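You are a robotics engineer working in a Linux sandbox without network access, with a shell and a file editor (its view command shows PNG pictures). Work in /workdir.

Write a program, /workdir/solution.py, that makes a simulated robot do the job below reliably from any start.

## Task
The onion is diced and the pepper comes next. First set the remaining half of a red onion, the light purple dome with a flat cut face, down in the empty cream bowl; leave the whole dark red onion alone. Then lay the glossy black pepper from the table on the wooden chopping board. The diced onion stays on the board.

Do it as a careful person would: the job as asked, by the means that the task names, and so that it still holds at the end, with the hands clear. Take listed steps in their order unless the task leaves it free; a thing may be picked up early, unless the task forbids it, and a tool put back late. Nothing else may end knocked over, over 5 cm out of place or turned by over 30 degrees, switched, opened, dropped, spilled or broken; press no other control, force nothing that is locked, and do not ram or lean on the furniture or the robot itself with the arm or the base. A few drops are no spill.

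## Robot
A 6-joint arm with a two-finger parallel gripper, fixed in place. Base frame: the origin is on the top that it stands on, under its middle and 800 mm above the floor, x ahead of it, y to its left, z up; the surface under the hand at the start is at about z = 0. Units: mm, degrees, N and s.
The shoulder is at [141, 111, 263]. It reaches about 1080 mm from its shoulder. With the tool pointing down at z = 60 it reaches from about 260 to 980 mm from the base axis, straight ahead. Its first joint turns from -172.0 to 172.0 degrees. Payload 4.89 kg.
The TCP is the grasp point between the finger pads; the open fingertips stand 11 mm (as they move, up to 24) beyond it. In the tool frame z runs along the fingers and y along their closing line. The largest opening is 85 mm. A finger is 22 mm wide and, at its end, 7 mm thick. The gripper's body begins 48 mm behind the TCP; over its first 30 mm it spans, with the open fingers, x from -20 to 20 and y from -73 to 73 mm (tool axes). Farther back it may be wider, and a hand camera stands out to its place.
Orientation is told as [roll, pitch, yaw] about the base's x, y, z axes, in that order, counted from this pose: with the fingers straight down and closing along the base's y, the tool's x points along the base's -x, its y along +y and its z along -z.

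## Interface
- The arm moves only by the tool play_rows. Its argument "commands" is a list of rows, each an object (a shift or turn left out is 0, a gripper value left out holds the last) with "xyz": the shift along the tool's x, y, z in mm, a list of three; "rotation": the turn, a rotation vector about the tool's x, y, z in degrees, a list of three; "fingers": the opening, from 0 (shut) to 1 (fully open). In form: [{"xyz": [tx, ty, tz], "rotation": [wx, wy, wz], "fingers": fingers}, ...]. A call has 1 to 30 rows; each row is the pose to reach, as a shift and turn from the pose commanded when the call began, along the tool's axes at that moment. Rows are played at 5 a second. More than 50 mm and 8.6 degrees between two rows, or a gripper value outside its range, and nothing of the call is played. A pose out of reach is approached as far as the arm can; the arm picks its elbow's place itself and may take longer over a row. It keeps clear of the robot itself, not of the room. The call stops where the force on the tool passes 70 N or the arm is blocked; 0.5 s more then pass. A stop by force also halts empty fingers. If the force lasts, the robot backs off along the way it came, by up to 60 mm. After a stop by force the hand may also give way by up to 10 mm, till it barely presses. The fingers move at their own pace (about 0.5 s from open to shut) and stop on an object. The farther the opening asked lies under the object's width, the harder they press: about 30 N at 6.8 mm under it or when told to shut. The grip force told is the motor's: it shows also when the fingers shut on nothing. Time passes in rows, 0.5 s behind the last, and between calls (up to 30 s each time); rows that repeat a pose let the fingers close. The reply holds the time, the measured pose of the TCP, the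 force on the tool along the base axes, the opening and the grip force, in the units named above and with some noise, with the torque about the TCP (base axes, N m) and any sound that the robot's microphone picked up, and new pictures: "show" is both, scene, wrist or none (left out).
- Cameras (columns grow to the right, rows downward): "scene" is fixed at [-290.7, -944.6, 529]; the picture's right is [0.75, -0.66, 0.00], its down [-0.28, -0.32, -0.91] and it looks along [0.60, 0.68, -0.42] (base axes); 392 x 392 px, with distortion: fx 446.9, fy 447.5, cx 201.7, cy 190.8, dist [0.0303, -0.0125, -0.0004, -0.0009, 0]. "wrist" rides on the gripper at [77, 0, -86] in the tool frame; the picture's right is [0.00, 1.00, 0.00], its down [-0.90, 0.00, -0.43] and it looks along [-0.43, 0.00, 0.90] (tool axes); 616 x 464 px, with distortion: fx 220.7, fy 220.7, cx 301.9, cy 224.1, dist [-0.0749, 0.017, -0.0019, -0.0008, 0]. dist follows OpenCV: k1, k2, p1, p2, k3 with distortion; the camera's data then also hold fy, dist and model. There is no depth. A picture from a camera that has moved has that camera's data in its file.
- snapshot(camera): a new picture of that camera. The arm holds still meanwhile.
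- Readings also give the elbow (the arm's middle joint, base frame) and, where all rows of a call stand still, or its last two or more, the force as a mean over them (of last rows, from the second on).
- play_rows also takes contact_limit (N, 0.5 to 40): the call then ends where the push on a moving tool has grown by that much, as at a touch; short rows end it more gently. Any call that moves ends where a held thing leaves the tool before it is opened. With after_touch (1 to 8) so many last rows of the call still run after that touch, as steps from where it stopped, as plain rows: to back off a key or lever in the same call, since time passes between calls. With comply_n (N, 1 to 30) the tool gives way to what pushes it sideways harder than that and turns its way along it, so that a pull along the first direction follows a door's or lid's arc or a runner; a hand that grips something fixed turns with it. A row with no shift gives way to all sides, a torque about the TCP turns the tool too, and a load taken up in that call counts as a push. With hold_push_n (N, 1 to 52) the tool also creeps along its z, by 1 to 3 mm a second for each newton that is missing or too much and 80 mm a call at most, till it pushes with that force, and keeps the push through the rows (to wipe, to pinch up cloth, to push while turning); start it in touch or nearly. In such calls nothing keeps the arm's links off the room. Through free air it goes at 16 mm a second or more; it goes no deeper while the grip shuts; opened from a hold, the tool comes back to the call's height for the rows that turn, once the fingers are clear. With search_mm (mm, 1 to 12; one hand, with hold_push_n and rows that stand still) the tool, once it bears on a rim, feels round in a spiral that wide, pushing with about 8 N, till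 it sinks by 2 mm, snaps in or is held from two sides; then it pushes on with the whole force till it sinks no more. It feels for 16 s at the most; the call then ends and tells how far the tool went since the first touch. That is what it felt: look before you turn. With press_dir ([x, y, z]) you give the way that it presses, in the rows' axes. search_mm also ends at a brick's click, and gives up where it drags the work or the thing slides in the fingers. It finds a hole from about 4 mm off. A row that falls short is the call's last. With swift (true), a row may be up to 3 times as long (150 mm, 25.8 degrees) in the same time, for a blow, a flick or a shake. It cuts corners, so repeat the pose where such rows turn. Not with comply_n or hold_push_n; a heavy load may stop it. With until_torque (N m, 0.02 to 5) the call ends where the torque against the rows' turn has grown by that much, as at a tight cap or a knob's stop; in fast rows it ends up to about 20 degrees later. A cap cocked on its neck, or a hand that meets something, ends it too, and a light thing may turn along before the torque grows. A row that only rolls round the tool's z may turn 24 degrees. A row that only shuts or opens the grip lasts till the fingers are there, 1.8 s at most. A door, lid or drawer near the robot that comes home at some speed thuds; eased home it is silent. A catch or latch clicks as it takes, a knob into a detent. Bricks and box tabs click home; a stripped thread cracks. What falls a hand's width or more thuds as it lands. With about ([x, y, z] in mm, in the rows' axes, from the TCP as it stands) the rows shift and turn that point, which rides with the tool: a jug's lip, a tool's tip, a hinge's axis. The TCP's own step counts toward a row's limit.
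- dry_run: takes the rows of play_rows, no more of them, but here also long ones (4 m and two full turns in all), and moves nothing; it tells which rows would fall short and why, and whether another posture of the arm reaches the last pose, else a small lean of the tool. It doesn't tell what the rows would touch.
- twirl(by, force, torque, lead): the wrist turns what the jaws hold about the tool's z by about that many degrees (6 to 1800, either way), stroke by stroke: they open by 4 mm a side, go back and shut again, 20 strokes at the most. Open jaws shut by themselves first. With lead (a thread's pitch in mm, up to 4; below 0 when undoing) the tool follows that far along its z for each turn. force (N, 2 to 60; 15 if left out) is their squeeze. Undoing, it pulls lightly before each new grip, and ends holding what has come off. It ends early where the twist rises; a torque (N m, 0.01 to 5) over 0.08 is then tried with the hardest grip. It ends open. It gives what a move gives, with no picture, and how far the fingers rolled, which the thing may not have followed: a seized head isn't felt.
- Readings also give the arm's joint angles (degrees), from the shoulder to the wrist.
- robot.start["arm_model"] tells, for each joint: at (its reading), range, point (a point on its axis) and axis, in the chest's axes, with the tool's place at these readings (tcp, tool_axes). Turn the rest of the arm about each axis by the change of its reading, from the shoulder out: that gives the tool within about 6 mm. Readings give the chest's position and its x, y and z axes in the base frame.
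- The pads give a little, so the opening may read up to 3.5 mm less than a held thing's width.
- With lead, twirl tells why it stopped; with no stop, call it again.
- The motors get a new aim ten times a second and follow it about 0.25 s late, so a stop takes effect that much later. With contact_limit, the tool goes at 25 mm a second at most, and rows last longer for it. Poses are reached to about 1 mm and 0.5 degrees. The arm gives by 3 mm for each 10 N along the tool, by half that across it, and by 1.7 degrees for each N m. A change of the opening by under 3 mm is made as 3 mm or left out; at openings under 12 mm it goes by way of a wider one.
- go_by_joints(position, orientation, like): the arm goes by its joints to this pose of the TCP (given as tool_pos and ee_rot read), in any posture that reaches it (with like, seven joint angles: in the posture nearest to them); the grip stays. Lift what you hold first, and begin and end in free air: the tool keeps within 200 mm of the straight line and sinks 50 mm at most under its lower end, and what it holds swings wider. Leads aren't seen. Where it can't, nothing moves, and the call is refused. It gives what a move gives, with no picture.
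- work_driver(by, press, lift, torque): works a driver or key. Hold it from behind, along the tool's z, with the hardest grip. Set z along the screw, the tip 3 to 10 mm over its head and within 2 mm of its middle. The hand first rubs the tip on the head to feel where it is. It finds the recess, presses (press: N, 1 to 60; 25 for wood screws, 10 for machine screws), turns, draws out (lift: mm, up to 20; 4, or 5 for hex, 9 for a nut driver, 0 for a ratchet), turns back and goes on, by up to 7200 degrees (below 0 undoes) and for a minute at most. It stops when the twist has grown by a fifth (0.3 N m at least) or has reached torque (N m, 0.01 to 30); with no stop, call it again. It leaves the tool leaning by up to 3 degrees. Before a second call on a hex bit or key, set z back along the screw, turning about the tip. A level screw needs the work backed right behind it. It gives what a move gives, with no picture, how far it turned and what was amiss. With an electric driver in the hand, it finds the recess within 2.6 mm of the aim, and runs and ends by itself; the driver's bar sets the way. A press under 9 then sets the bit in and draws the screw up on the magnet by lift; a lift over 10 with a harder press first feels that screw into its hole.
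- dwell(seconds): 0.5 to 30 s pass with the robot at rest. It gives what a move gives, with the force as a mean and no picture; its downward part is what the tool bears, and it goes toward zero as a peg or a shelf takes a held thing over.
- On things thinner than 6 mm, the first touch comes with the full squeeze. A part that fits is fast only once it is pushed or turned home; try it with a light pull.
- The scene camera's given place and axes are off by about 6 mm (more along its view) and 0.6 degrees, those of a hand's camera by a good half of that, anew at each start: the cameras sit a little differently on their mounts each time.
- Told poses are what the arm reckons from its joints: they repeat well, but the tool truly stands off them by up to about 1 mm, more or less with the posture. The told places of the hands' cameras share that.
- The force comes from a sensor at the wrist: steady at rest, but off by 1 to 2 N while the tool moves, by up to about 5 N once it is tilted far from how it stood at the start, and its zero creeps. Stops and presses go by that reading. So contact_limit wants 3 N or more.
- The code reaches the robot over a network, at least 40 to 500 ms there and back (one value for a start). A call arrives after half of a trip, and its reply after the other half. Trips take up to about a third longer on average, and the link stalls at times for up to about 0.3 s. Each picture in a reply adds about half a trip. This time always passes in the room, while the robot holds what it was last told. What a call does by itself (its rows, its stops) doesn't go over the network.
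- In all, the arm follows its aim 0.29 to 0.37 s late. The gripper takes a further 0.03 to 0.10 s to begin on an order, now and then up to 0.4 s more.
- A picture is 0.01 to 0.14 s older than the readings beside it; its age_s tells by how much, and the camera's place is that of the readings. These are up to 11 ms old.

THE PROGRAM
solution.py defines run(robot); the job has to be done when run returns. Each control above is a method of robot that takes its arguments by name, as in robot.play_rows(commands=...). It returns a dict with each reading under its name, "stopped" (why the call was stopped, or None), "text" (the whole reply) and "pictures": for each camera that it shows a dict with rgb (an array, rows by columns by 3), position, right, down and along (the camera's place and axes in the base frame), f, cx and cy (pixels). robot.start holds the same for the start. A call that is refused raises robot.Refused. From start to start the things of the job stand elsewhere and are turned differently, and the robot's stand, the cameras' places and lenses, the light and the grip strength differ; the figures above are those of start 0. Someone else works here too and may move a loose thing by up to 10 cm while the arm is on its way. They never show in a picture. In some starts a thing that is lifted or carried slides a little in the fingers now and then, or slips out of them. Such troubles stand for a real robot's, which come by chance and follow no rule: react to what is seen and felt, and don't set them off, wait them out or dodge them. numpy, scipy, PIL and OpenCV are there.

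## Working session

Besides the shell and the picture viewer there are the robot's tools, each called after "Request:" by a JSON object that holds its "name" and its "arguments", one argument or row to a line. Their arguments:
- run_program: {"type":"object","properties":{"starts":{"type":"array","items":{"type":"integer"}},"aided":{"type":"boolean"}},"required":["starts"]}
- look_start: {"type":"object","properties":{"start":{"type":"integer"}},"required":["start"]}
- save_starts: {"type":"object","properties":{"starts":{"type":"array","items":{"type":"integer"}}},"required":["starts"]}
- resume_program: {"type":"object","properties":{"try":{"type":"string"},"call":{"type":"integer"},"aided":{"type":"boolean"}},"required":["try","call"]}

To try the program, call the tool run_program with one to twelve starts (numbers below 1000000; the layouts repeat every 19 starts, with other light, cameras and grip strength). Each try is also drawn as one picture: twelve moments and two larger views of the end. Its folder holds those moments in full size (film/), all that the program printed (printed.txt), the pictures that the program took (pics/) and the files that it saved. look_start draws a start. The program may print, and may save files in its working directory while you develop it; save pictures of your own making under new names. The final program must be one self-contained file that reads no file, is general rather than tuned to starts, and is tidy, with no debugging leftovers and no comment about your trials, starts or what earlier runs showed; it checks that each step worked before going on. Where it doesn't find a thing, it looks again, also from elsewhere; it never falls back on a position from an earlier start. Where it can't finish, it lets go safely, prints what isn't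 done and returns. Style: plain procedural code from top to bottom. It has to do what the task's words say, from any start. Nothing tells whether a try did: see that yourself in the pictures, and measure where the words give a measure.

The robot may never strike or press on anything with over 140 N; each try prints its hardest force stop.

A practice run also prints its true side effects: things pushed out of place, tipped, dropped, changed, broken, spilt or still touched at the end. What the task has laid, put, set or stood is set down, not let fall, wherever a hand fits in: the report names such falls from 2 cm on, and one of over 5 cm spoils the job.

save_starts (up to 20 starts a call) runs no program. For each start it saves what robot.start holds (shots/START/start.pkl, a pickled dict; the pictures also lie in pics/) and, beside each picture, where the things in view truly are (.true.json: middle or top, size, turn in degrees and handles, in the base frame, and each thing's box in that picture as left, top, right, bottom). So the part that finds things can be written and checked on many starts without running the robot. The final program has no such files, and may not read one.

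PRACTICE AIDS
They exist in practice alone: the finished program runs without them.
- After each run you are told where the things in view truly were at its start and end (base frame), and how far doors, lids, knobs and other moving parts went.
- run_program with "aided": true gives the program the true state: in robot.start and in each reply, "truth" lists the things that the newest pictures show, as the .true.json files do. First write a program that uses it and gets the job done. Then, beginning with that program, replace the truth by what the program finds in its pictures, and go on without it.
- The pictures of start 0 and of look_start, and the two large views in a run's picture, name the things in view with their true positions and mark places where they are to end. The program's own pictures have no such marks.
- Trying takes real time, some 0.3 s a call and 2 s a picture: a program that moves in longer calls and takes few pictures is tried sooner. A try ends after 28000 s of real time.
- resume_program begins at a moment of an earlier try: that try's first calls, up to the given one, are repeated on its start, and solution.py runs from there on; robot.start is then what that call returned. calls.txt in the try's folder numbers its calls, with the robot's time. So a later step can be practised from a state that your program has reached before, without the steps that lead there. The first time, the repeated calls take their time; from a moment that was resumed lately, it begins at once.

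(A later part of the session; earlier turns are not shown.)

Request:
{"name": "run_program", "arguments": {
  "starts": [109,110,111,112,113,114,115,116,117,118]
}}

```text
start 109: the program ran to its end; ended at 170 s after 108 calls; force stops 0; side effects: none; picture: runs/023_start109/film.png
truly, at the start (base frame, mm): onion half middle [398.0, -399.0, 38.0], turned 131.0 degrees; cereal bowl middle [877.0, -266.0, 34.0], turned -173.0 degrees; poblano pepper middle [217.0, -624.0, 25.0], turned -133.0 degrees; chopping board top [459.0, -356.0, 18.0], turned -180.0 degrees; celery stick middle [117.0, -368.0, 38.0], turned 178.0 degrees; enamel bowl middle [106.0, -371.0, 49.0], turned -180.0 degrees; celery stick middle [103.0, -416.0, 8.0], turned -179.0 degrees; celery stick middle [98.0, -388.0, 8.0], turned 179.0 degrees; celery stick middle [106.0, -320.0, 8.0], turned 178.0 degrees; onion piece middle [412.0, -328.0, 31.0], turned 179.0 degrees; onion piece middle [389.0, -313.0, 22.0], turned -180.0 degrees; onion piece middle [401.0, -319.0, 27.0], turned -178.0 degrees; onion piece middle [407.0, -344.0, 21.0], turned -180.0 degrees; onion piece middle [415.0, -337.0, 24.0], turned 176.0 degrees; onion piece middle [443.0, -436.0, 21.0], turned -180.0 degrees; onion piece middle [446.0, -372.0, 31.0], turned 180.0 degrees
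truly, at the end (base frame, mm): onion half middle [877.0, -267.0, 37.0], turned 73.0 degrees; cereal bowl middle [877.0, -266.0, 34.0], turned -173.0 degrees; poblano pepper middle [372.0, -420.0, 43.0], turned -52.0 degrees; chopping board top [459.0, -356.0, 18.0], turned -180.0 degrees; onion piece middle [453.0, -421.0, 28.0], turned 179.0 degrees; onion piece middle [443.0, -436.0, 21.0], turned -180.0 degrees; onion piece middle [469.0, -423.0, 29.0], turned 178.0 degrees; onion piece middle [467.0, -452.0, 21.0], turned -180.0 degrees; onion piece middle [461.0, -441.0, 21.0], turned -180.0 degrees; onion piece middle [460.0, -429.0, 22.0], turned 180.0 degrees; onion piece middle [464.0, -401.0, 31.0], turned 157.0 degrees; onion piece middle [453.0, -397.0, 29.0], turned -180.0 degrees; onion piece middle [447.0, -417.0, 21.0], turned 180.0 degrees; onion piece middle [452.0, -402.0, 27.0], turned 180.0 degrees; onion piece middle [467.0, -429.0, 22.0], turned 180.0 degrees; onion piece middle [467.0, -411.0, 27.0], turned 179.0 degrees
truly, parts that move: kitchen scale tare button slides from 0 (shut) to 2 (open) mm: -0 at the start, -0 to -0 on the way, -0 at the end
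Looking again: the onion half has been moved.
Done: the onion half is in the bowl and the pepper lies on the board.

start 110: the program ran to its end; ended at 139 s after 88 calls; force stops 0; side effects: none; picture: runs/023_start110/film.png
truly, at the start (base frame, mm): onion half middle [448.0, -399.0, 38.0], turned 131.0 degrees; cereal bowl middle [884.0, -258.0, 34.0], turned -126.0 degrees; poblano pepper middle [243.0, -594.0, 25.0], turned -4.0 degrees; chopping board top [509.0, -356.0, 18.0], turned -180.0 degrees; onion piece middle [564.0, -230.0, 20.0], turned 125.0 degrees; onion piece middle [542.0, -246.0, 23.0], turned -180.0 degrees; onion piece middle [527.0, -257.0, 27.0], turned 180.0 degrees; onion piece middle [546.0, -248.0, 23.0], turned -180.0 degrees; onion piece middle [569.0, -240.0, 20.0], turned -41.0 degrees; onion piece middle [513.0, -265.0, 30.0], turned -177.0 degrees; onion piece middle [524.0, -256.0, 21.0], turned -180.0 degrees; onion piece middle [550.0, -253.0, 23.0], turned -180.0 degrees; onion piece middle [508.0, -260.0, 22.0], turned 180.0 degrees; onion piece middle [469.0, -263.0, 23.0], turned -180.0 degrees; onion piece middle [587.0, -246.0, 19.0], turned 139.0 degrees; onion piece middle [553.0, -258.0, 23.0], turned -180.0 degrees
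truly, at the end (base frame, mm): onion half middle [885.0, -256.0, 38.0], turned -108.0 degrees; cereal bowl middle [884.0, -258.0, 34.0], turned -126.0 degrees; poblano pepper middle [414.0, -417.0, 43.0], turned 104.0 degrees; chopping board top [509.0, -356.0, 18.0], turned 180.0 degrees; onion piece middle [503.0, -421.0, 28.0], turned 179.0 degrees; onion piece middle [503.0, -397.0, 29.0], turned -180.0 degrees; onion piece middle [493.0, -437.0, 21.0], turned -180.0 degrees; onion piece middle [514.0, -401.0, 31.0], turned 157.0 degrees; onion piece middle [502.0, -402.0, 27.0], turned 180.0 degrees; onion piece middle [519.0, -423.0, 29.0], turned 178.0 degrees; onion piece middle [497.0, -417.0, 21.0], turned 180.0 degrees; onion piece middle [508.0, -384.0, 31.0], turned -180.0 degrees; onion piece middle [496.0, -373.0, 31.0], turned 179.0 degrees; onion piece middle [499.0, -412.0, 21.0], turned 180.0 degrees; onion piece middle [510.0, -429.0, 22.0], turned 180.0 degrees; onion piece middle [517.0, -411.0, 27.0], turned 179.0 degrees
truly, parts that move: kitchen scale tare button slides from 0 (shut) to 2 (open) mm: -0 at the start, -0 to -0 on the way, -0 at the end
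Done: the onion half is in the bowl and the pepper lies on the board.

start 111: the program ran to its end; ended at 143 s after 96 calls; force stops 0; side effects: none; picture: runs/023_start111/film.png
truly, at the start (base frame, mm): onion half middle [498.0, -399.0, 38.0], turned 131.0 degrees; cereal bowl middle [881.0, 14.0, 34.0], turned 158.0 degrees; poblano pepper middle [262.0, -668.0, 25.0], turned -56.0 degrees; chopping board top [559.0, -356.0, 18.0], turned -180.0 degrees; onion piece middle [636.0, -221.0, 21.0], turned -164.0 degrees; onion piece middle [614.0, -230.0, 20.0], turned 125.0 degrees; onion piece middle [631.0, -232.0, 20.0], turned 65.0 degrees; onion piece middle [619.0, -240.0, 20.0], turned -41.0 degrees; onion piece middle [592.0, -246.0, 23.0], turned -180.0 degrees; onion piece middle [574.0, -256.0, 31.0], turned 180.0 degrees; onion piece middle [596.0, -248.0, 23.0], turned -180.0 degrees; onion piece middle [577.0, -257.0, 27.0], turned 180.0 degrees; onion piece middle [637.0, -246.0, 19.0], turned 139.0 degrees; onion piece middle [600.0, -253.0, 23.0], turned -180.0 degrees; onion piece middle [574.0, -256.0, 21.0], turned -180.0 degrees; onion piece middle [563.0, -265.0, 30.0], turned -177.0 degrees
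truly, at the end (base frame, mm): onion half middle [880.0, 13.0, 37.0], turned 88.0 degrees; cereal bowl middle [881.0, 14.0, 34.0], turned 159.0 degrees; poblano pepper middle [466.0, -406.0, 43.0], turned -61.0 degrees; chopping board top [559.0, -356.0, 18.0], turned 180.0 degrees; onion piece middle [553.0, -421.0, 28.0], turned 179.0 degrees; onion piece middle [569.0, -423.0, 29.0], turned 178.0 degrees; onion piece middle [544.0, -437.0, 21.0], turned 179.0 degrees; onion piece middle [553.0, -397.0, 29.0], turned -180.0 degrees; onion piece middle [564.0, -401.0, 31.0], turned 157.0 degrees; onion piece middle [552.0, -402.0, 27.0], turned 180.0 degrees; onion piece middle [547.0, -417.0, 21.0], turned 180.0 degrees; onion piece middle [560.0, -429.0, 22.0], turned 180.0 degrees; onion piece middle [561.0, -441.0, 21.0], turned 180.0 degrees; onion piece middle [567.0, -411.0, 27.0], turned 179.0 degrees; onion piece middle [549.0, -412.0, 21.0], turned 180.0 degrees; onion piece middle [567.0, -452.0, 21.0], turned 180.0 degrees
truly, parts that move: kitchen scale tare button slides from 0 (shut) to 2 (open) mm: -0 at the start, -0 to -0 on the way, -0 at the end
Done: the onion half is in the bowl and the pepper lies on the board.

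start 112: the program ran to its end; ended at 137 s after 87 calls; force stops 0; side effects: none; picture: runs/023_start112/film.png
truly, at the start (base frame, mm): onion half middle [398.0, -450.0, 38.0], turned 131.0 degrees; cereal bowl middle [813.0, -286.0, 34.0], turned 21.0 degrees; poblano pepper middle [186.0, -675.0, 25.0], turned -138.0 degrees; chopping board top [459.0, -406.0, 18.0], turned 180.0 degrees; onion piece middle [531.0, -282.0, 20.0], turned 65.0 degrees; onion piece middle [557.0, -301.0, 19.0], turned 147.0 degrees; onion piece middle [514.0, -280.0, 20.0], turned 125.0 degrees; onion piece middle [536.0, -297.0, 19.0], turned 139.0 degrees; onion piece middle [518.0, -291.0, 20.0], turned -41.0 degrees; onion piece middle [568.0, -311.0, 20.0], turned 5.0 degrees; onion piece middle [541.0, -308.0, 20.0], turned -43.0 degrees; onion piece middle [525.0, -335.0, 30.0], turned -180.0 degrees; onion piece middle [523.0, -310.0, 21.0], turned 180.0 degrees; onion piece middle [561.0, -320.0, 20.0], turned -128.0 degrees; onion piece middle [496.0, -299.0, 23.0], turned 180.0 degrees; onion piece middle [499.0, -304.0, 23.0], turned 180.0 degrees
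truly, at the end (base frame, mm): onion half middle [813.0, -284.0, 37.0], turned -127.0 degrees; cereal bowl middle [813.0, -286.0, 34.0], turned 21.0 degrees; poblano pepper middle [365.0, -453.0, 43.0], turned -53.0 degrees; chopping board top [459.0, -406.0, 18.0], turned 180.0 degrees; onion piece middle [452.0, -471.0, 28.0], turned 176.0 degrees; onion piece middle [443.0, -487.0, 21.0], turned 180.0 degrees; onion piece middle [453.0, -447.0, 29.0], turned -180.0 degrees; onion piece middle [468.0, -473.0, 29.0], turned 178.0 degrees; onion piece middle [464.0, -451.0, 31.0], turned 157.0 degrees; onion piece middle [452.0, -452.0, 27.0], turned 180.0 degrees; onion piece middle [446.0, -467.0, 21.0], turned 180.0 degrees; onion piece middle [460.0, -479.0, 22.0], turned 180.0 degrees; onion piece middle [467.0, -461.0, 27.0], turned 179.0 degrees; onion piece middle [458.0, -434.0, 31.0], turned -180.0 degrees; onion piece middle [449.0, -462.0, 21.0], turned 180.0 degrees; onion piece middle [461.0, -491.0, 21.0], turned 180.0 degrees
truly, parts that move: kitchen scale tare button slides from 0 (shut) to 2 (open) mm: -0 at the start, -0 to -0 on the way, -0 at the end
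Done: the onion half is in the bowl and the pepper lies on the board.

start 113: the program ran to its end; ended at 158 s after 90 calls; force stops 0; side effects: none; picture: runs/023_start113/film.png
truly, at the start (base frame, mm): onion half middle [348.0, -449.0, 38.0], turned 131.0 degrees; cereal bowl middle [689.0, -49.0, 34.0], turned 96.0 degrees; poblano pepper middle [117.0, -686.0, 25.0], turned 110.0 degrees; chopping board top [409.0, -406.0, 18.0], turned -180.0 degrees; onion piece middle [476.0, -334.0, 30.0], turned -180.0 degrees; onion piece middle [466.0, -347.0, 33.0], turned -175.0 degrees; onion piece middle [471.0, -336.0, 27.0], turned -180.0 degrees; onion piece middle [453.0, -364.0, 36.0], turned -164.0 degrees; onion piece middle [483.0, -365.0, 30.0], turned -176.0 degrees; onion piece middle [458.0, -363.0, 33.0], turned -179.0 degrees; onion piece middle [507.0, -300.0, 19.0], turned 147.0 degrees; onion piece middle [449.0, -353.0, 33.0], turned -171.0 degrees; onion piece middle [491.0, -308.0, 20.0], turned -43.0 degrees; onion piece middle [511.0, -320.0, 20.0], turned -128.0 degrees; onion piece middle [487.0, -296.0, 19.0], turned 139.0 degrees; onion piece middle [481.0, -282.0, 20.0], turned 65.0 degrees
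truly, at the end (base frame, mm): onion half middle [690.0, -47.0, 38.0], turned -102.0 degrees; cereal bowl middle [689.0, -49.0, 34.0], turned 96.0 degrees; poblano pepper middle [321.0, -471.0, 43.0], turned 96.0 degrees; chopping board top [409.0, -406.0, 18.0], turned 180.0 degrees; onion piece middle [403.0, -471.0, 28.0], turned 179.0 degrees; onion piece middle [393.0, -487.0, 21.0], turned 180.0 degrees; onion piece middle [403.0, -447.0, 29.0], turned -180.0 degrees; onion piece middle [419.0, -473.0, 29.0], turned 178.0 degrees; onion piece middle [414.0, -451.0, 31.0], turned 157.0 degrees; onion piece middle [402.0, -452.0, 27.0], turned 180.0 degrees; onion piece middle [397.0, -467.0, 21.0], turned 179.0 degrees; onion piece middle [410.0, -479.0, 22.0], turned 180.0 degrees; onion piece middle [399.0, -462.0, 21.0], turned 180.0 degrees; onion piece middle [417.0, -461.0, 27.0], turned 179.0 degrees; onion piece middle [411.0, -491.0, 21.0], turned 180.0 degrees; onion piece middle [408.0, -434.0, 31.0], turned -180.0 degrees
truly, parts that move: kitchen scale tare button slides from 0 (shut) to 2 (open) mm: -0 at the start, -0 to -0 on the way, -0 at the end
Done: the onion half is in the bowl and the pepper lies on the board.

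start 114: the program ran to its end; ended at 196 s after 108 calls; force stops 0; side effects: none; picture: runs/023_start114/film.png
truly, at the start (base frame, mm): onion half middle [348.0, -399.0, 38.0], turned 131.0 degrees; cereal bowl middle [828.0, -223.0, 34.0], turned -8.0 degrees; poblano pepper middle [131.0, -572.0, 25.0], turned 3.0 degrees; chopping board top [409.0, -356.0, 18.0], turned -180.0 degrees; onion piece middle [439.0, -380.0, 34.0], turned -177.0 degrees; onion piece middle [460.0, -381.0, 31.0], turned -180.0 degrees; onion piece middle [490.0, -347.0, 34.0], turned 179.0 degrees; onion piece middle [480.0, -360.0, 31.0], turned 180.0 degrees; onion piece middle [428.0, -372.0, 33.0], turned -175.0 degrees; onion piece middle [463.0, -354.0, 31.0], turned 155.0 degrees; onion piece middle [439.0, -357.0, 32.0], turned -178.0 degrees; onion piece middle [449.0, -341.0, 34.0], turned 175.0 degrees; onion piece middle [452.0, -385.0, 27.0], turned -180.0 degrees; onion piece middle [464.0, -372.0, 27.0], turned 180.0 degrees; onion piece middle [418.0, -330.0, 38.0], turned -179.0 degrees; onion piece middle [429.0, -330.0, 36.0], turned 177.0 degrees
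truly, at the end (base frame, mm): onion half middle [830.0, -221.0, 38.0], turned -105.0 degrees; cereal bowl middle [828.0, -223.0, 34.0], turned -7.0 degrees; poblano pepper middle [317.0, -427.0, 43.0], turned 89.0 degrees; chopping board top [409.0, -356.0, 18.0], turned 180.0 degrees; onion piece middle [403.0, -421.0, 28.0], turned 179.0 degrees; onion piece middle [393.0, -436.0, 21.0], turned -180.0 degrees; onion piece middle [403.0, -397.0, 29.0], turned -180.0 degrees; onion piece middle [419.0, -423.0, 29.0], turned 178.0 degrees; onion piece middle [402.0, -402.0, 27.0], turned 180.0 degrees; onion piece middle [397.0, -417.0, 21.0], turned 180.0 degrees; onion piece middle [414.0, -401.0, 31.0], turned 157.0 degrees; onion piece middle [410.0, -429.0, 22.0], turned 180.0 degrees; onion piece middle [411.0, -441.0, 21.0], turned 180.0 degrees; onion piece middle [399.0, -412.0, 21.0], turned 180.0 degrees; onion piece middle [417.0, -411.0, 27.0], turned 179.0 degrees; onion piece middle [417.0, -452.0, 21.0], turned 180.0 degrees
truly, parts that move: kitchen scale tare button slides from 0 (shut) to 2 (open) mm: -0 at the start, -0 to -0 on the way, -0 at the end
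Looking again: the onion half has been moved.
Done: the onion half is in the bowl and the pepper lies on the board.

start 115: the program ran to its end; ended at 134 s after 86 calls; force stops 0; side effects: none; picture: runs/023_start115/film.png
truly, at the start (base frame, mm): onion half middle [398.0, -350.0, 38.0], turned 131.0 degrees; cereal bowl middle [943.0, -186.0, 34.0], turned -60.0 degrees; poblano pepper middle [298.0, -491.0, 26.0], turned -179.0 degrees; chopping board top [459.0, -306.0, 18.0], turned 180.0 degrees; onion piece middle [514.0, -180.0, 20.0], turned 125.0 degrees; onion piece middle [531.0, -182.0, 20.0], turned 65.0 degrees; onion piece middle [519.0, -191.0, 20.0], turned -41.0 degrees; onion piece middle [492.0, -196.0, 23.0], turned 180.0 degrees; onion piece middle [474.0, -206.0, 31.0], turned 180.0 degrees; onion piece middle [496.0, -199.0, 23.0], turned 180.0 degrees; onion piece middle [477.0, -207.0, 27.0], turned 180.0 degrees; onion piece middle [537.0, -197.0, 19.0], turned 139.0 degrees; onion piece middle [499.0, -204.0, 23.0], turned 180.0 degrees; onion piece middle [474.0, -206.0, 21.0], turned 180.0 degrees; onion piece middle [503.0, -209.0, 23.0], turned 180.0 degrees; onion piece middle [463.0, -215.0, 30.0], turned -177.0 degrees
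truly, at the end (base frame, mm): onion half middle [944.0, -185.0, 37.0], turned -107.0 degrees; cereal bowl middle [943.0, -186.0, 34.0], turned -60.0 degrees; poblano pepper middle [367.0, -376.0, 43.0], turned 97.0 degrees; chopping board top [459.0, -306.0, 18.0], turned 180.0 degrees; onion piece middle [453.0, -371.0, 28.0], turned 179.0 degrees; onion piece middle [443.0, -387.0, 21.0], turned -180.0 degrees; onion piece middle [453.0, -347.0, 29.0], turned -180.0 degrees; onion piece middle [468.0, -373.0, 29.0], turned 178.0 degrees; onion piece middle [464.0, -351.0, 31.0], turned 157.0 degrees; onion piece middle [452.0, -352.0, 27.0], turned 180.0 degrees; onion piece middle [446.0, -367.0, 21.0], turned 180.0 degrees; onion piece middle [460.0, -379.0, 22.0], turned 180.0 degrees; onion piece middle [458.0, -334.0, 31.0], turned -180.0 degrees; onion piece middle [467.0, -361.0, 27.0], turned 179.0 degrees; onion piece middle [449.0, -362.0, 21.0], turned 180.0 degrees; onion piece middle [461.0, -391.0, 21.0], turned 180.0 degrees
truly, parts that move: kitchen scale tare button slides from 0 (shut) to 2 (open) mm: -0 at the start, -0 to -0 on the way, -0 at the end
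Done: the onion half is in the bowl and the pepper lies on the board.

start 116: the program ran to its end; ended at 220 s after 109 calls; force stops 0; side effects: none; picture: runs/023_start116/film.png
truly, at the start (base frame, mm): onion half middle [498.0, -449.0, 38.0], turned 131.0 degrees; cereal bowl middle [843.0, -37.0, 34.0], turned 178.0 degrees; poblano pepper middle [300.0, -641.0, 25.0], turned 105.0 degrees; chopping board top [559.0, -406.0, 18.0], turned -180.0 degrees; onion piece middle [636.0, -271.0, 21.0], turned -164.0 degrees; onion piece middle [614.0, -280.0, 20.0], turned 125.0 degrees; onion piece middle [631.0, -282.0, 20.0], turned 65.0 degrees; onion piece middle [652.0, -284.0, 20.0], turned -155.0 degrees; onion piece middle [619.0, -290.0, 20.0], turned -41.0 degrees; onion piece middle [637.0, -296.0, 19.0], turned 139.0 degrees; onion piece middle [592.0, -296.0, 23.0], turned -180.0 degrees
truly, at the end (base frame, mm): onion half middle [842.0, -38.0, 37.0], turned 89.0 degrees; cereal bowl middle [843.0, -37.0, 34.0], turned 178.0 degrees; poblano pepper middle [470.0, -463.0, 43.0], turned 101.0 degrees; chopping board top [559.0, -406.0, 18.0], turned -180.0 degrees; onion piece middle [553.0, -471.0, 28.0], turned 179.0 degrees; onion piece middle [553.0, -447.0, 29.0], turned -180.0 degrees; onion piece middle [564.0, -451.0, 31.0], turned 157.0 degrees; onion piece middle [552.0, -452.0, 27.0], turned 180.0 degrees; onion piece middle [543.0, -486.0, 21.0], turned -180.0 degrees; onion piece middle [569.0, -473.0, 29.0], turned 178.0 degrees; onion piece middle [558.0, -434.0, 31.0], turned -180.0 degrees; onion piece middle [547.0, -467.0, 21.0], turned 180.0 degrees; onion piece middle [546.0, -423.0, 31.0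], turned 179.0 degrees; onion piece middle [549.0, -462.0, 21.0], turned 180.0 degrees; onion piece middle [567.0, -461.0, 27.0], turned 179.0 degrees; onion piece middle [553.0, -432.0, 28.0], turned -180.0 degrees
truly, parts that move: kitchen scale tare button slides from 0 (shut) to 2 (open) mm: -0 at the start, -0 to -0 on the way, -0 at the end
Looking again: the onion half has been moved.
Done: the onion half is in the bowl and the pepper lies on the board.

start 117: the program ran to its end; ended at 141 s after 86 calls; force stops 0; side effects: none; picture: runs/023_start117/film.png
truly, at the start (base frame, mm): onion half middle [448.0, -399.0, 38.0], turned 131.0 degrees; cereal bowl middle [907.0, -227.0, 34.0], turned -58.0 degrees; poblano pepper middle [451.0, -769.0, 25.0], turned -68.0 degrees; chopping board top [509.0, -356.0, 18.0], turned -180.0 degrees; celery stick middle [167.0, -368.0, 38.0], turned 178.0 degrees; onion piece middle [439.0, -313.0, 22.0], turned -180.0 degrees; onion piece middle [451.0, -319.0, 27.0], turned -178.0 degrees; onion piece middle [462.0, -328.0, 31.0], turned 179.0 degrees; enamel bowl middle [156.0, -371.0, 49.0], turned -180.0 degrees; onion piece middle [458.0, -288.0, 22.0], turned -180.0 degrees; onion piece middle [465.0, -337.0, 24.0], turned 176.0 degrees; onion piece middle [463.0, -299.0, 22.0], turned -180.0 degrees; onion piece middle [457.0, -344.0, 21.0], turned -180.0 degrees; onion piece middle [466.0, -318.0, 22.0], turned -180.0 degrees; onion piece middle [482.0, -311.0, 30.0], turned -175.0 degrees; onion piece middle [489.0, -290.0, 32.0], turned 179.0 degrees
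truly, at the end (base frame, mm): onion half middle [908.0, -224.0, 38.0], turned -112.0 degrees; cereal bowl middle [907.0, -227.0, 34.0], turned -58.0 degrees; poblano pepper middle [414.0, -422.0, 43.0], turned -63.0 degrees; chopping board top [509.0, -356.0, 18.0], turned 180.0 degrees; onion piece middle [503.0, -421.0, 28.0], turned 179.0 degrees; onion piece middle [493.0, -436.0, 21.0], turned -180.0 degrees; onion piece middle [519.0, -423.0, 29.0], turned 178.0 degrees; onion piece middle [511.0, -441.0, 21.0], turned 180.0 degrees; onion piece middle [517.0, -452.0, 21.0], turned -180.0 degrees; onion piece middle [510.0, -429.0, 22.0], turned 180.0 degrees; onion piece middle [503.0, -397.0, 29.0], turned -180.0 degrees; onion piece middle [497.0, -417.0, 21.0], turned 180.0 degrees; onion piece middle [514.0, -401.0, 31.0], turned 157.0 degrees; onion piece middle [502.0, -402.0, 27.0], turned 180.0 degrees; onion piece middle [517.0, -429.0, 22.0], turned 180.0 degrees; onion piece middle [517.0, -411.0, 27.0], turned 179.0 degrees
truly, parts that move: kitchen scale tare button slides from 0 (shut) to 2 (open) mm: -0 at the start, -0 to -0 on the way, -0 at the end
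Done: the onion half is in the bowl and the pepper lies on the board.

start 118: the program ran to its end; ended at 487 s after 303 calls; force stops 0; side effects: none; picture: runs/023_start118/film.png
truly, at the start (base frame, mm): onion half middle [448.0, -399.0, 38.0], turned 131.0 degrees; cereal bowl middle [728.0, -40.0, 34.0], turned -164.0 degrees; poblano pepper middle [349.0, -541.0, 26.0], turned -179.0 degrees; chopping board top [509.0, -356.0, 18.0], turned -180.0 degrees; onion piece middle [489.0, -290.0, 32.0], turned 179.0 degrees; onion piece middle [517.0, -279.0, 33.0], turned 179.0 degrees; onion piece middle [506.0, -310.0, 36.0], turned 178.0 degrees; onion piece middle [507.0, -286.0, 32.0], turned -172.0 degrees; onion piece middle [513.0, -265.0, 30.0], turned -177.0 degrees; onion piece middle [524.0, -309.0, 36.0], turned 178.0 degrees; onion piece middle [518.0, -330.0, 38.0], turned -179.0 degrees; onion piece middle [523.0, -287.0, 30.0], turned -171.0 degrees; onion piece middle [525.0, -271.0, 29.0], turned -179.0 degrees; onion piece middle [485.0, -327.0, 35.0], turned -174.0 degrees; onion piece middle [482.0, -311.0, 30.0], turned -175.0 degrees; onion piece middle [537.0, -281.0, 30.0], turned -179.0 degrees
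truly, at the end (base frame, mm): onion half middle [730.0, -39.0, 37.0], turned -170.0 degrees; cereal bowl middle [728.0, -40.0, 34.0], turned -164.0 degrees; poblano pepper middle [423.0, -420.0, 43.0], turned 97.0 degrees; chopping board top [509.0, -356.0, 18.0], turned 180.0 degrees; onion piece middle [505.0, -422.0, 28.0], turned 162.0 degrees; onion piece middle [503.0, -396.0, 29.0], turned 179.0 degrees; onion piece middle [493.0, -437.0, 21.0], turned -180.0 degrees; onion piece middle [521.0, -424.0, 29.0], turned 177.0 degrees; onion piece middle [515.0, -402.0, 30.0], turned 151.0 degrees; onion piece middle [503.0, -401.0, 27.0], turned 179.0 degrees; onion piece middle [500.0, -417.0, 21.0], turned 178.0 degrees; onion piece middle [508.0, -384.0, 31.0], turned 180.0 degrees; onion piece middle [513.0, -431.0, 22.0], turned 179.0 degrees; onion piece middle [511.0, -442.0, 21.0], turned -180.0 degrees; onion piece middle [500.0, -411.0, 21.0], turned 178.0 degrees; onion piece middle [518.0, -412.0, 26.0], turned 174.0 degrees
Looking again: the onion slipped out of the fingers.
Looking again: the onion slipped out of the fingers.
Looking again: the onion slipped out of the fingers.
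Looking again: the onion slipped out of the fingers.
Looking again: a finger met something beside the onion half.
Looking again: the onion slipped out of the fingers.
Looking again: a finger met something beside the onion half.
Looking again: a finger met something beside the onion half.
Looking again: a finger met something beside the onion half.
Done: the onion half is in the bowl and the pepper lies on the board.
```

View /workdir/runs/023_start118/film.png

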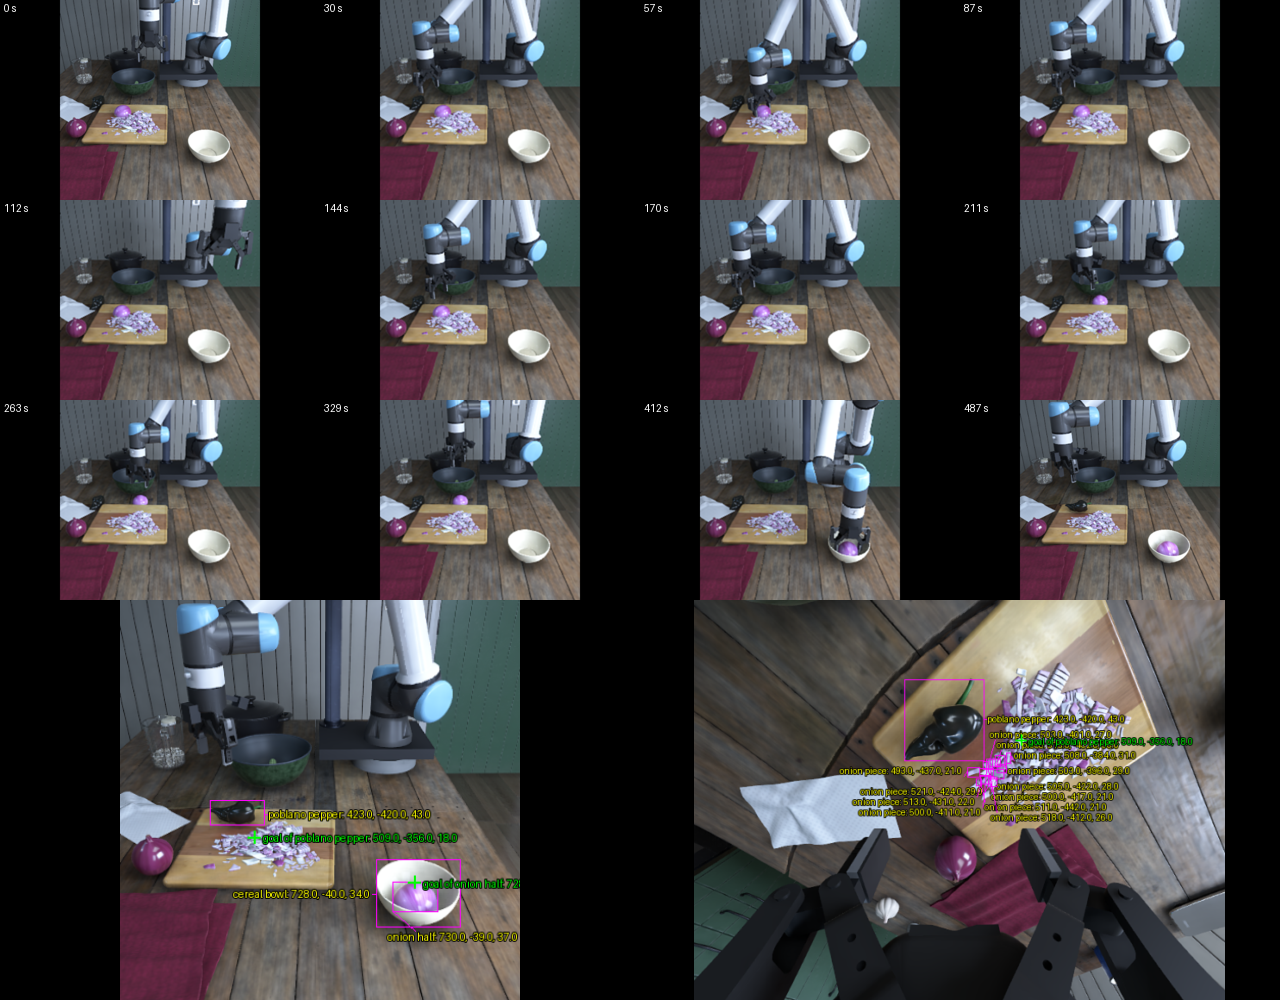

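```bash
cd /workdir && sed -n 296,440p solution.py; ls runs/023_start118; head -c 3000 runs/023_start118/calls.txt
```

```text
            "upturned": upturned}


def on_board(board, points):
    """How far inside the board's edge the points lie."""
    return (BOARD_HALF - np.abs(turned(points - board["xy"], -board["angle"]))).min(axis=-1)


def map_dice(board):
    """A map of the board: each cell's distance to the board's edge and to the nearest diced onion."""
    view = top_view(board["picture"], board["xy"], 240, 2.0, BOARD_HEIGHT + 4)
    light, blueness = np.nan_to_num(view["light"]), np.nan_to_num(view["blueness"])
    mottled = cv2.morphologyEx(blueness, cv2.MORPH_TOPHAT, disc(view, 20)) > 0.12
    to_edge = on_board(board, view["xy"]).astype(np.float32)
    dice = (mottled & (blueness > -0.03) & (light > -0.1) | ~view["seen"]) & (to_edge > 8)
    to_dice = view["step"] * cv2.distanceTransform((~dice).astype(np.uint8), cv2.DIST_L2, 5)
    return view, to_edge, to_dice


def way_round(board, start, goal):
    """The two corners of a way that draws in, swings about the base and reaches out, beside the dice."""
    view, _, to_dice = map_dice(board)
    dice = cKDTree(view["xy"][to_dice == 0])
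    swing = unit(np.linspace(azimuth(start), azimuth(goal), 20))

    def risk(radius):
        reach_out = np.arange(radius, np.hypot(*goal), 15)[:, None] * swing[-1]
        return np.maximum(70 - dice.query(np.vstack([radius * swing, reach_out]))[0], 0).sum() - 0.3 * radius

    return min(np.arange(MIN_REACH, max(np.hypot(*start), MIN_REACH + 1), 15), key=risk) * swing[[0, -1]]


def free_spots(board, outline):
    """For each way the pepper may point: the place with most room from the dice and the edge."""
    view, to_edge, to_dice = map_dice(board)
    spots = []
    for angle in range(0, 360, 10):
        under_body, under_jaws = np.zeros((2, 91, 91), np.uint8)
        for kernel, points in ((under_body, outline), (under_jaws, JAWS * [1.0, 0.88])):
            cells = np.round(turned(points, angle)[:, ::-1] / view["step"]).astype(np.int32) + 45
            cv2.fillConvexPoly(kernel, cv2.convexHull(cells), 1)
        room = np.minimum(cv2.erode(to_edge - 10, under_body), cv2.erode(to_dice, under_body | under_jaws))
        room += 0.01 * to_dice
        cell = np.unravel_index(room.argmax(), room.shape)
        spots.append({"xy": view["xy"][cell], "angle": angle, "room": float(room[cell])})
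    return spots


# ---------------------------------------------------------------- moving

def tool_place():
    return np.array(STATE["reading"]["tool_pos"], float)


def tool_axes():
    return Rotation.from_euler("xyz", STATE["reading"]["ee_rot"], degrees=True).as_matrix() @ TOOL_DOWN


def axes_for(direction, twist, lean):
    """The tool's axes when it is twisted about itself and its fingers lean out along a direction."""
    return Rotation.from_euler("zyz", [twist, -lean, direction], degrees=True).as_matrix() @ TOOL_DOWN


def tool_polar():
    """The tool's radius, direction and height from the base, and its twist and lean."""
    place = tool_place()
    local = Rotation.from_euler("z", -azimuth(place), degrees=True).as_matrix() @ tool_axes() @ TOOL_DOWN
    twist, lean = azimuth([local[1, 1], local[1, 0]]), azimuth([local[2, 2], -local[0, 2]])
    return np.array([np.hypot(*place[:2]), azimuth(place), place[2], twist, lean])


def tool_yaw():
    return tool_polar()[[1, 3]].sum()


def in_reach(point, lean):
    """Whether upper arm and forearm span the way to the wrist without being stretched straight."""
    cos, sin = unit(lean)
    out = np.sqrt(max(distance(point, (60, 0)) ** 2 - 138 ** 2, 0)) - 242 * sin - 100 * cos
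    return np.hypot(out, point[2] + 242 * cos - 100 * sin - 263) < 803


def lean_for(point):
    return next((lean for lean in range(45) if in_reach(point, lean)), 45)


def fingertip(opening):
    """How far the fingertips stand beyond the TCP; they swing forward as they close."""
    return np.sqrt(57 ** 2 - (opening / 2 - 5.5) ** 2) - 32.4


def play(robot, rows, **options):
    """Plays rows and tells whether all of them ran. Notices the loss of a held thing."""
    reading = STATE["reading"] = robot.play_rows(commands=rows, **options)
    if STATE["holding"] and (reading["grasp_force"] < 2.5 or "left the tool" in (reading["stopped"] or "")):
        thing, STATE["holding"] = STATE["holding"], None
        STATE["lost_at"] = tool_place()[:2]
        raise Setback(f"the {thing} slipped out of the fingers")
    return reading["stopped"] is None


def glide(robot, point, yaw, lean, step, **options):
    """Moves on an arc round the base and tells whether it got there."""
    twist = np.clip(wrap(yaw - azimuth(point)), -MAX_TWIST, MAX_TWIST)
    goal = np.array([np.hypot(*point[:2]), azimuth(point), point[2], twist, lean])
    while True:
        start, place, axes = tool_polar(), tool_place(), tool_axes()
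        change = goal - start
        length = np.linalg.norm([change[0], change[2], max(start[0], goal[0]) * np.radians(change[1])])
        turn = np.hypot(change[1] + change[3], abs(change[4]) + np.radians(abs(change[1])) * max(start[4], lean))
        count = int(np.ceil(max(1, length / step, turn / 7.5)))
        rows = []
        for k in range(1, min(count, 22) + 1):
            radius, direction, z, twist_k, lean_k = start + change * k / count
            rotation = Rotation.from_matrix(axes.T @ axes_for(direction, twist_k, lean_k))
            rows.append({"xyz": (axes.T @ (np.append(radius * unit(direction), z) - place)).tolist(),
                         "rotation": rotation.as_rotvec(degrees=True).tolist()})
        if not play(robot, rows + rows[-1:], **options):
            return False
        if count <= 22:
            return True


def move(robot, point, yaw, lean=None, step=40.0):
    point = np.array(point, float)
    if not glide(robot, point, yaw, lean_for(point) if lean is None else lean, step):
        raise Setback(f"the arm {STATE['reading']['stopped']}")


def rise(robot, height):
    """Draws the hand back along its fingers, up to this height at least."""
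    place, along = tool_place(), tool_axes()[:, 2]
    if place[2] < height - 5:
        point = place + along * (height - place[2]) / along[2]
        move(robot, point, tool_yaw(), max(tool_polar()[4], lean_for(point)), 25.0)


def travel(robot, point, yaw, lean):
    """Goes to a point; a long way is taken above the things on the table."""
    if distance(point, tool_place()) > 170:
        height = CARRY_HEIGHT if STATE["holding"] else TRAVEL_HEIGHT
        rise(robot, height)
        if point[2] < height - 5:
            move(robot, [point[0], point[1], height], yaw)
    move(robot, point, yaw, lean)
calls.txt
film
film.png
pics
printed.txt
solution.py
1 1.7 s play_rows
2 2.0 s snapshot
3 4.0 s play_rows
4 4.2 s snapshot
5 6.8 s play_rows
6 7.0 s snapshot
7 9.2 s play_rows
8 9.6 s snapshot
9 13.5 s play_rows
10 13.8 s snapshot
11 16.2 s play_rows
12 16.4 s snapshot
13 18.0 s play_rows
14 21.4 s play_rows
15 21.6 s snapshot
16 23.9 s play_rows
17 24.1 s snapshot
18 25.7 s play_rows
19 26.0 s snapshot
20 29.9 s play_rows
21 30.1 s snapshot
22 36.0 s play_rows
23 37.6 s play_rows
24 37.9 s snapshot
25 43.5 s play_rows
26 45.1 s play_rows
27 45.4 s snapshot
28 47.2 s play_rows
29 47.4 s snapshot
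30 51.5 s play_rows
31 52.7 s play_rows
32 54.0 s play_rows
33 55.5 s play_rows
34 56.9 s play_rows
35 58.4 s play_rows
36 60.0 s play_rows
37 61.4 s play_rows
38 62.5 s play_rows
39 63.8 s play_rows
40 65.6 s play_rows
41 70.0 s play_rows
42 70.3 s snapshot
43 72.5 s play_rows
44 72.8 s snapshot
45 74.4 s play_rows
46 78.6 s play_rows
47 78.8 s snapshot
48 81.0 s play_rows
49 81.2 s snapshot
50 82.8 s play_rows
51 83.1 s snapshot
52 86.9 s play_rows
53 87.1 s snapshot
54 89.3 s play_rows
55 89.6 s snapshot
56 93.5 s play_rows
57 94.7 s play_rows
58 96.0 s play_rows
59 97.2 s play_rows
60 98.7 s play_rows
61 100.1 s play_rows
62 101.6 s play_rows
63 103.1 s play_rows
64 104.2 s play_rows
65 105.4 s play_rows
66 107.3 s play_rows
67 111.5 s play_rows
68 111.7 s snapshot
69 113.9 s play_rows
70 114.2 s snapshot
71 115.8 s play_rows
72 119.8 s play_rows
73 120.0 s snapshot
74 122.2 s play_rows
75 122.5 s snapshot
76 124.1 s play_rows
77 124.3 s snapshot
78 128.1 s play_rows
79 128.3 s snapshot
80 130.6 s play_rows
81 130.8 s snapshot
82 134.7 s play_rows
83 135.9 s play_rows
84 137.1 s play_rows
85 138.4 s play_rows
86 139.8 s play_rows
87 141.3 s play_rows
88 142.8 s play_rows
89 144.2 s play_rows
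90 145.3 s play_rows
91 146.5 s play_rows
92 148.3 s play_rows
93 152.7 s play_rows
94 152.9 s snapshot
95 155.1 s play_rows
96 155.3 s snapshot
97 156.9 s play_rows
98 161.0 s play_rows
99 161.2 s snapshot
100 163.5 s play_rows
101 163.7 s snapshot
102 165.3 s play_rows
103 165.6 s snapshot
104 169.3 s play_rows
105 169.6 s snapshot
106 171.8 s play_rows
107 172.0 s snapshot
108 175.9 s play_rows
109 177.1 s play_rows
110 178.4 s play_rows
111 179.9 s play_rows
112 181.5 s play_rows
113 183.6 s play_rows
114 185.4 s play_rows
115 188.4 s play_rows
116 189.8 s play_rows
117 190.9 s play_rows
118 192.1 s play_rows
119 193.9 s play_rows
120 198.2 s play_rows
121 198.5 s snapshot
122 200.7 s play_rows
123 200.9 s snapshot
124 202.5 s play_rows
125 206.7 s play_rows
126 206.9 s snapshot
127 209.2 s play_rows
128 209.4 s snapshot
129 211.0 s play_rows
130 211.3 s snapshot
131 213.8 s play_rows
132 214.0 s snapshot
133 216.6 s play_rows
134 216.8 s snapshot
135 218.4 s play_rows
136 219.9 s play_rows
137 221.0 s play_rows
138 222.5 s play_rows
139 223.7 s play_rows
140 225.6 s play_rows
141 230.2 s play_rows
142 230.4 s snapshot
143 232.6 s play_rows
144 232.8 s snapshot
145 234.5 s play_rows
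146 238.9 s play_rows
147 239
```

```bash
cd /workdir && cp solution.py dev/final_v22.py && cat dev/mk.sh dev/p3_dbg.py dev/showlog.py dev/grips.py && sh dev/mk.sh && tail -5 solution.py
```

```text
cd /workdir; if [ "$1" = final ]; then cat dev/p1_see.py dev/p2_act.py > solution.py; else cat dev/p1_see.py dev/p2_act.py dev/p3_dbg.py > solution.py; fi; python3 -m py_compile solution.py


# ---- development tracing
import pickle as _pk
_LOG = []; _T = open("trace.txt", "w")
def _f(v):
    if isinstance(v, dict): return "{" + " ".join(f"{k}={_f(x)}" for k, x in v.items() if k not in ("score","outline","picture")) + "}" if "rgb" not in v else f"pic{v.get('n')}"
    if isinstance(v, (list, tuple, np.ndarray, range)): return "[" + " ".join(_f(x) for x in list(v)[:4]) + "]"
    if isinstance(v, (float, np.floating)): return f"{v:.2f}" if abs(v) < 3 else f"{v:.1f}"
    if callable(v): return getattr(v, "__name__", "")
    return str(v) if isinstance(v, (int, str, bool, np.integer, type(None))) else ""
def _trace(name):
    fn = globals()[name]
    def w(*a, **k):
        try: out = fn(*a, **k)
        except Exception as e:
            print(name, _f([x for x in a if x is not _R]), "RAISED", e, file=_T, flush=True); raise
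        r = STATE["reading"]
        if name == "look":
            out["n"] = len(_LOG); _LOG.append(dict(pic=out, pose=(tool_place(), tool_axes()), opening=r["opening"], clock=r["clock"])); return out
        tail = f'| t{r["clock"]:.0f} {_f(r["tool_pos"])} w{r["opening"]} g{r["grasp_force"]} F{_f(r["contact_force"])}' if a[0] is _R else ""
        print(name, _f([x for x in a if x is not _R][:1 if name == "free_spots" else 9]), "->", _f(out if name != "free_spots" else max(out, key=lambda s: s["room"])), tail, file=_T, flush=True)
        return out
    w.__name__ = name
    globals()[name] = w
for _n in "look see_onion see_bowl see_pepper match_board measure_onion free_spots study_onion feel_down squeeze let_go recover take clear_turn set_opening".split(): _trace(_n)
_run = run
def run(robot):
    global _R
    _R = robot
    try: _run(robot)
    finally:
        print("camera_error", STATE["camera_error"], file=_T, flush=True); _pk.dump(_LOG, open("log2.pkl", "wb"))
import sys, pickle, numpy as np, cv2
out = sys.argv[1]; scale = float(sys.argv[2]); ims = []
for a in sys.argv[3:]:
    run, ns = a.split(":")
    L = pickle.load(open(f"runs/{run}/log2.pkl", "rb"))
    for n in ns.split(","):
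        im = cv2.resize(L[int(n)]["pic"]["rgb"][..., ::-1].copy(), None, fx=scale, fy=scale, interpolation=cv2.INTER_AREA)
        cv2.putText(im, f"{run[4:]}:{n}", (4, 14), 0, 0.5, (0, 255, 255), 1); ims.append(im)
c = min(3, len(ims))
while len(ims) % c: ims.append(0 * ims[0])
cv2.imwrite(out, np.vstack([np.hstack(ims[i:i + c]) for i in range(0, len(ims), c)]))
import re, sys
for d in sys.argv[1:]:
    print("==", d); row = []
    for l in open(d + "/trace.txt"):
        m = re.match(r"set_opening \[([\d.]+)\].* w([\d.]+) g([-\d.]+)", l)
        if m and float(m[3]) > 1: row.append(f"{m[1]}>{m[2]}:{m[3]}")
        if l.startswith("clear_turn"): row.append("turn" + l.split("->")[1].strip())
        if l.startswith("drop"): row.append("FORCED")
        m = re.match(r"feel_down.*\| t\d+ \[\S+ \S+ (\S+)\]", l)
        if m: row.append("z" + m[1])
        if "RAISED" in l: row.append("!" + l.split("RAISED")[1].strip()[:22])
        if l.startswith(("let_go", "recover")) and row: print("  ", *row); row = []
    global _R
    _R = robot
    try: _run(robot)
    finally:
        print("camera_error", STATE["camera_error"], file=_T, flush=True); _pk.dump(_LOG, open("log2.pkl", "wb"))
```

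Request:
{"name": "run_program", "arguments": {
  "starts": [118]
}}

```text
start 118: the program ran to its end; ended at 176 s after 107 calls; force stops 0; side effects: none; picture: runs/024_start118/film.png
truly, at the start (base frame, mm): onion half middle [448.0, -399.0, 38.0], turned 131.0 degrees; cereal bowl middle [728.0, -40.0, 34.0], turned -164.0 degrees; poblano pepper middle [349.0, -541.0, 26.0], turned -179.0 degrees; chopping board top [509.0, -356.0, 18.0], turned -180.0 degrees; onion piece middle [489.0, -290.0, 32.0], turned 179.0 degrees; onion piece middle [517.0, -279.0, 33.0], turned 179.0 degrees; onion piece middle [506.0, -310.0, 36.0], turned 178.0 degrees; onion piece middle [507.0, -286.0, 32.0], turned -172.0 degrees; onion piece middle [513.0, -265.0, 30.0], turned -177.0 degrees; onion piece middle [524.0, -309.0, 36.0], turned 178.0 degrees; onion piece middle [518.0, -330.0, 38.0], turned -179.0 degrees; onion piece middle [523.0, -287.0, 30.0], turned -171.0 degrees; onion piece middle [525.0, -271.0, 29.0], turned -179.0 degrees; onion piece middle [485.0, -327.0, 35.0], turned -174.0 degrees; onion piece middle [482.0, -311.0, 30.0], turned -175.0 degrees; onion piece middle [537.0, -281.0, 30.0], turned -179.0 degrees
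truly, at the end (base frame, mm): onion half middle [730.0, -38.0, 37.0], turned -96.0 degrees; cereal bowl middle [728.0, -40.0, 34.0], turned -164.0 degrees; poblano pepper middle [422.0, -418.0, 43.0], turned 96.0 degrees; chopping board top [509.0, -356.0, 18.0], turned -180.0 degrees; onion piece middle [503.0, -421.0, 28.0], turned 179.0 degrees; onion piece middle [503.0, -397.0, 29.0], turned -180.0 degrees; onion piece middle [519.0, -423.0, 29.0], turned 178.0 degrees; onion piece middle [514.0, -401.0, 31.0], turned 157.0 degrees; onion piece middle [493.0, -436.0, 21.0], turned -180.0 degrees; onion piece middle [502.0, -402.0, 27.0], turned 180.0 degrees; onion piece middle [497.0, -417.0, 21.0], turned 180.0 degrees; onion piece middle [508.0, -384.0, 31.0], turned -180.0 degrees; onion piece middle [517.0, -411.0, 27.0], turned 179.0 degrees; onion piece middle [510.0, -429.0, 22.0], turned 180.0 degrees; onion piece middle [499.0, -412.0, 21.0], turned 180.0 degrees; onion piece middle [496.0, -373.0, 31.0], turned 179.0 degrees
Looking again: the onion half has been moved.
Done: the onion half is in the bowl and the pepper lies on the board.
```

```bash
cd /workdir && cp dev/final_v22.py solution.py && python3 dev/grips.py runs/024_start118 && grep -n "measure_onion\|study_onion\|camera_error" runs/024_start118/trace.txt | cut -c1-220; ls runs/023_start118/pics | head -80; sed -n 147,303p runs/023_start118/calls.txt | awk '{printf "%s:%s%s ", $1,$2,substr($4,1,1)}'
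```

```text
== runs/024_start118
   turn0
   turn0 z28.8 73.0>75.5:7.9 69.1>73.6:19.7 z36.7
   z27.8 55.0>58.4:11.0 51.9>56.8:19.4 z46.2
10:measure_onion [pic8 [452.4 -394.0]] -> {xy=[450.8 -400.1] floor=22.0 angle=50 upturned=False} 
12:measure_onion [pic9 [450.8 -400.1]] -> {xy=[446.1 -400.4] floor=21.9 angle=50 upturned=False} 
14:measure_onion [pic10 [446.1 -400.4] [50]] -> {xy=[450.9 -395.3] floor=22.6 angle=50 upturned=False} 
16:measure_onion [pic11 [446.1 -400.4] [50]] -> {xy=[445.8 -400.2] floor=21.7 angle=50 upturned=False} 
17:study_onion [[452.4 -394.0]] -> {xy=[448.4 -397.7] floor=21.7 angle=50 upturned=False} | t45 [396.3 -459.4 135.8] w85.1 g0.0 F[-0.10 0.00 0.20]
20:measure_onion [pic12 [448.4 -397.7] [50]] -> {xy=[421.3 -429.7] floor=20.6 angle=50 upturned=False} 
28:measure_onion [pic17 [419.4 -428.5]] -> {xy=[419.5 -431.6] floor=21.4 angle=50 upturned=False} 
30:measure_onion [pic18 [419.5 -431.6]] -> {xy=[419.9 -431.4] floor=21.1 angle=50 upturned=False} 
31:study_onion [[419.4 -428.5]] -> {xy=[419.9 -431.4] floor=21.1 angle=50 upturned=False} | t73 [370.0 -490.0 135.8] w85.1 g0.1 F[-0.10 -0.40 0.30]
34:measure_onion [pic19 [419.9 -431.4] [50]] -> {xy=[420.8 -430.2] floor=20.3 angle=50 upturned=False} 
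80:camera_error [-3.54336303 -0.34392875]
000_scene.json
000_scene.png
000_wrist.json
000_wrist.png
002_wrist.json
002_wrist.png
004_wrist.json
004_wrist.png
007_wrist.json
007_wrist.png
009_wrist.json
009_wrist.png
012_wrist.json
012_wrist.png
014_wrist.json
014_wrist.png
018_wrist.json
018_wrist.png
020_wrist.json
020_wrist.png
022_wrist.json
022_wrist.png
025_wrist.json
025_wrist.png
029_wrist.json
029_wrist.png
033_wrist.json
033_wrist.png
035_wrist.json
035_wrist.png
052_wrist.json
052_wrist.png
054_wrist.json
054_wrist.png
058_wrist.json
058_wrist.png
060_wrist.json
060_wrist.png
062_wrist.json
062_wrist.png
065_wrist.json
065_wrist.png
067_wrist.json
067_wrist.png
084_wrist.json
084_wrist.png
086_wrist.json
086_wrist.png
090_wrist.json
090_wrist.png
092_wrist.json
092_wrist.png
094_wrist.json
094_wrist.png
097_wrist.json
097_wrist.png
099_wrist.json
099_wrist.png
115_wrist.json
115_wrist.png
117_wrist.json
117_wrist.png
121_wrist.json
121_wrist.png
123_wrist.json
123_wrist.png
125_wrist.json
125_wrist.png
127_wrist.json
127_wrist.png
130_wrist.json
130_wrist.png
146_wrist.json
146_wrist.png
149_wrist.json
149_wrist.png
152_wrist.json
152_wrist.png
154_wrist.json
154_wrist.png
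147:239.2s 148:241.4p 149:241.7s 150:243.3p 151:243.5s 152:245.9p 153:246.1s 154:248.3p 155:248.6s 156:252.6p 157:253.8p 158:255.1p 159:256.3p 160:257.7p 161:259.6p 162:261.1p 163:262.6p 164:263.6p 165:264.9p 166:266.7p 167:271.3p 168:271.5s 169:273.7p 170:273.9s 171:275.5p 172:280.0p 173:280.2s 174:282.4p 175:282.7s 176:284.3p 177:284.5s 178:286.9p 179:287.1s 180:289.8p 181:290.0s 182:292.2p 183:293.4p 184:294.8p 185:296.1p 186:298.1p 187:302.6p 188:302.8s 189:305.0p 190:305.2s 191:306.8p 192:311.2p 193:311.5s 194:313.7p 195:313.9s 196:315.5p 197:315.7s 198:317.7p 199:317.9s 200:321.0p 201:321.2s 202:323.4p 203:324.5p 204:325.9p 205:327.2p 206:329.2p 207:333.7p 208:333.9s 209:336.0p 210:336.3s 211:337.9p 212:342.4p 213:342.6s 214:344.8p 215:345.0s 216:346.6p 217:346.8s 218:349.2p 219:349.4s 220:351.6p 221:351.8s 222:353.6p 223:354.8p 224:356.3p 225:357.5p 226:359.3p 227:363.9p 228:364.2s 229:366.3p 230:366.6s 231:368.1p 232:372.6p 233:372.8s 234:375.1p 235:375.3s 236:376.9p 237:377.1s 238:379.5p 239:379.7s 240:383.5p 241:383.8s 242:388.0p 243:389.1p 244:390.4p 245:391.6p 246:393.7p 247:394.9p 248:397.1p 249:399.7p 250:402.6p 251:405.2p 252:406.6p 253:406.9s 254:408.3p 255:412.1p 256:413.3p 257:414.7p 258:416.6p 259:418.1p 260:420.5p 261:420.7s 262:422.9p 263:423.1s 264:424.7p 265:428.1p 266:428.4s 267:429.9p 268:430.1s 269:431.5p 270:431.8s 271:434.9p 272:436.2p 273:436.5s 274:440.0p 275:440.2s 276:442.1p 277:445.6p 278:445.9s 279:450.0p 280:451.4p 281:452.9p 282:454.4p 283:456.5p 284:458.5p 285:460.6p 286:464.1p 287:464.4s 288:465.7p 289:469.0p 290:470.2p 291:471.6p 292:473.4p 293:474.9p 294:477.4p 295:477.6s 296:479.2p 297:479.5s 298:481.5p 299:481.7s 300:484.1p 301:484.4s 302:485.8p 303:487.0p 
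```

```bash
cd /workdir && cat > dev/diag.py <<'EOF'
def run(robot):
    s = robot.start
    print({k: s[k] for k in ("clock", "tool_pos", "ee_rot", "opening", "grasp_force", "contact_force", "moment", "stopped") if k in s})
    r = robot.snapshot(camera="wrist")
    for t in r.get("truth", []):
        if "half" in str(t): print(t)
EOF
cp dev/diag.py solution.py
```

```text
(no output)
```

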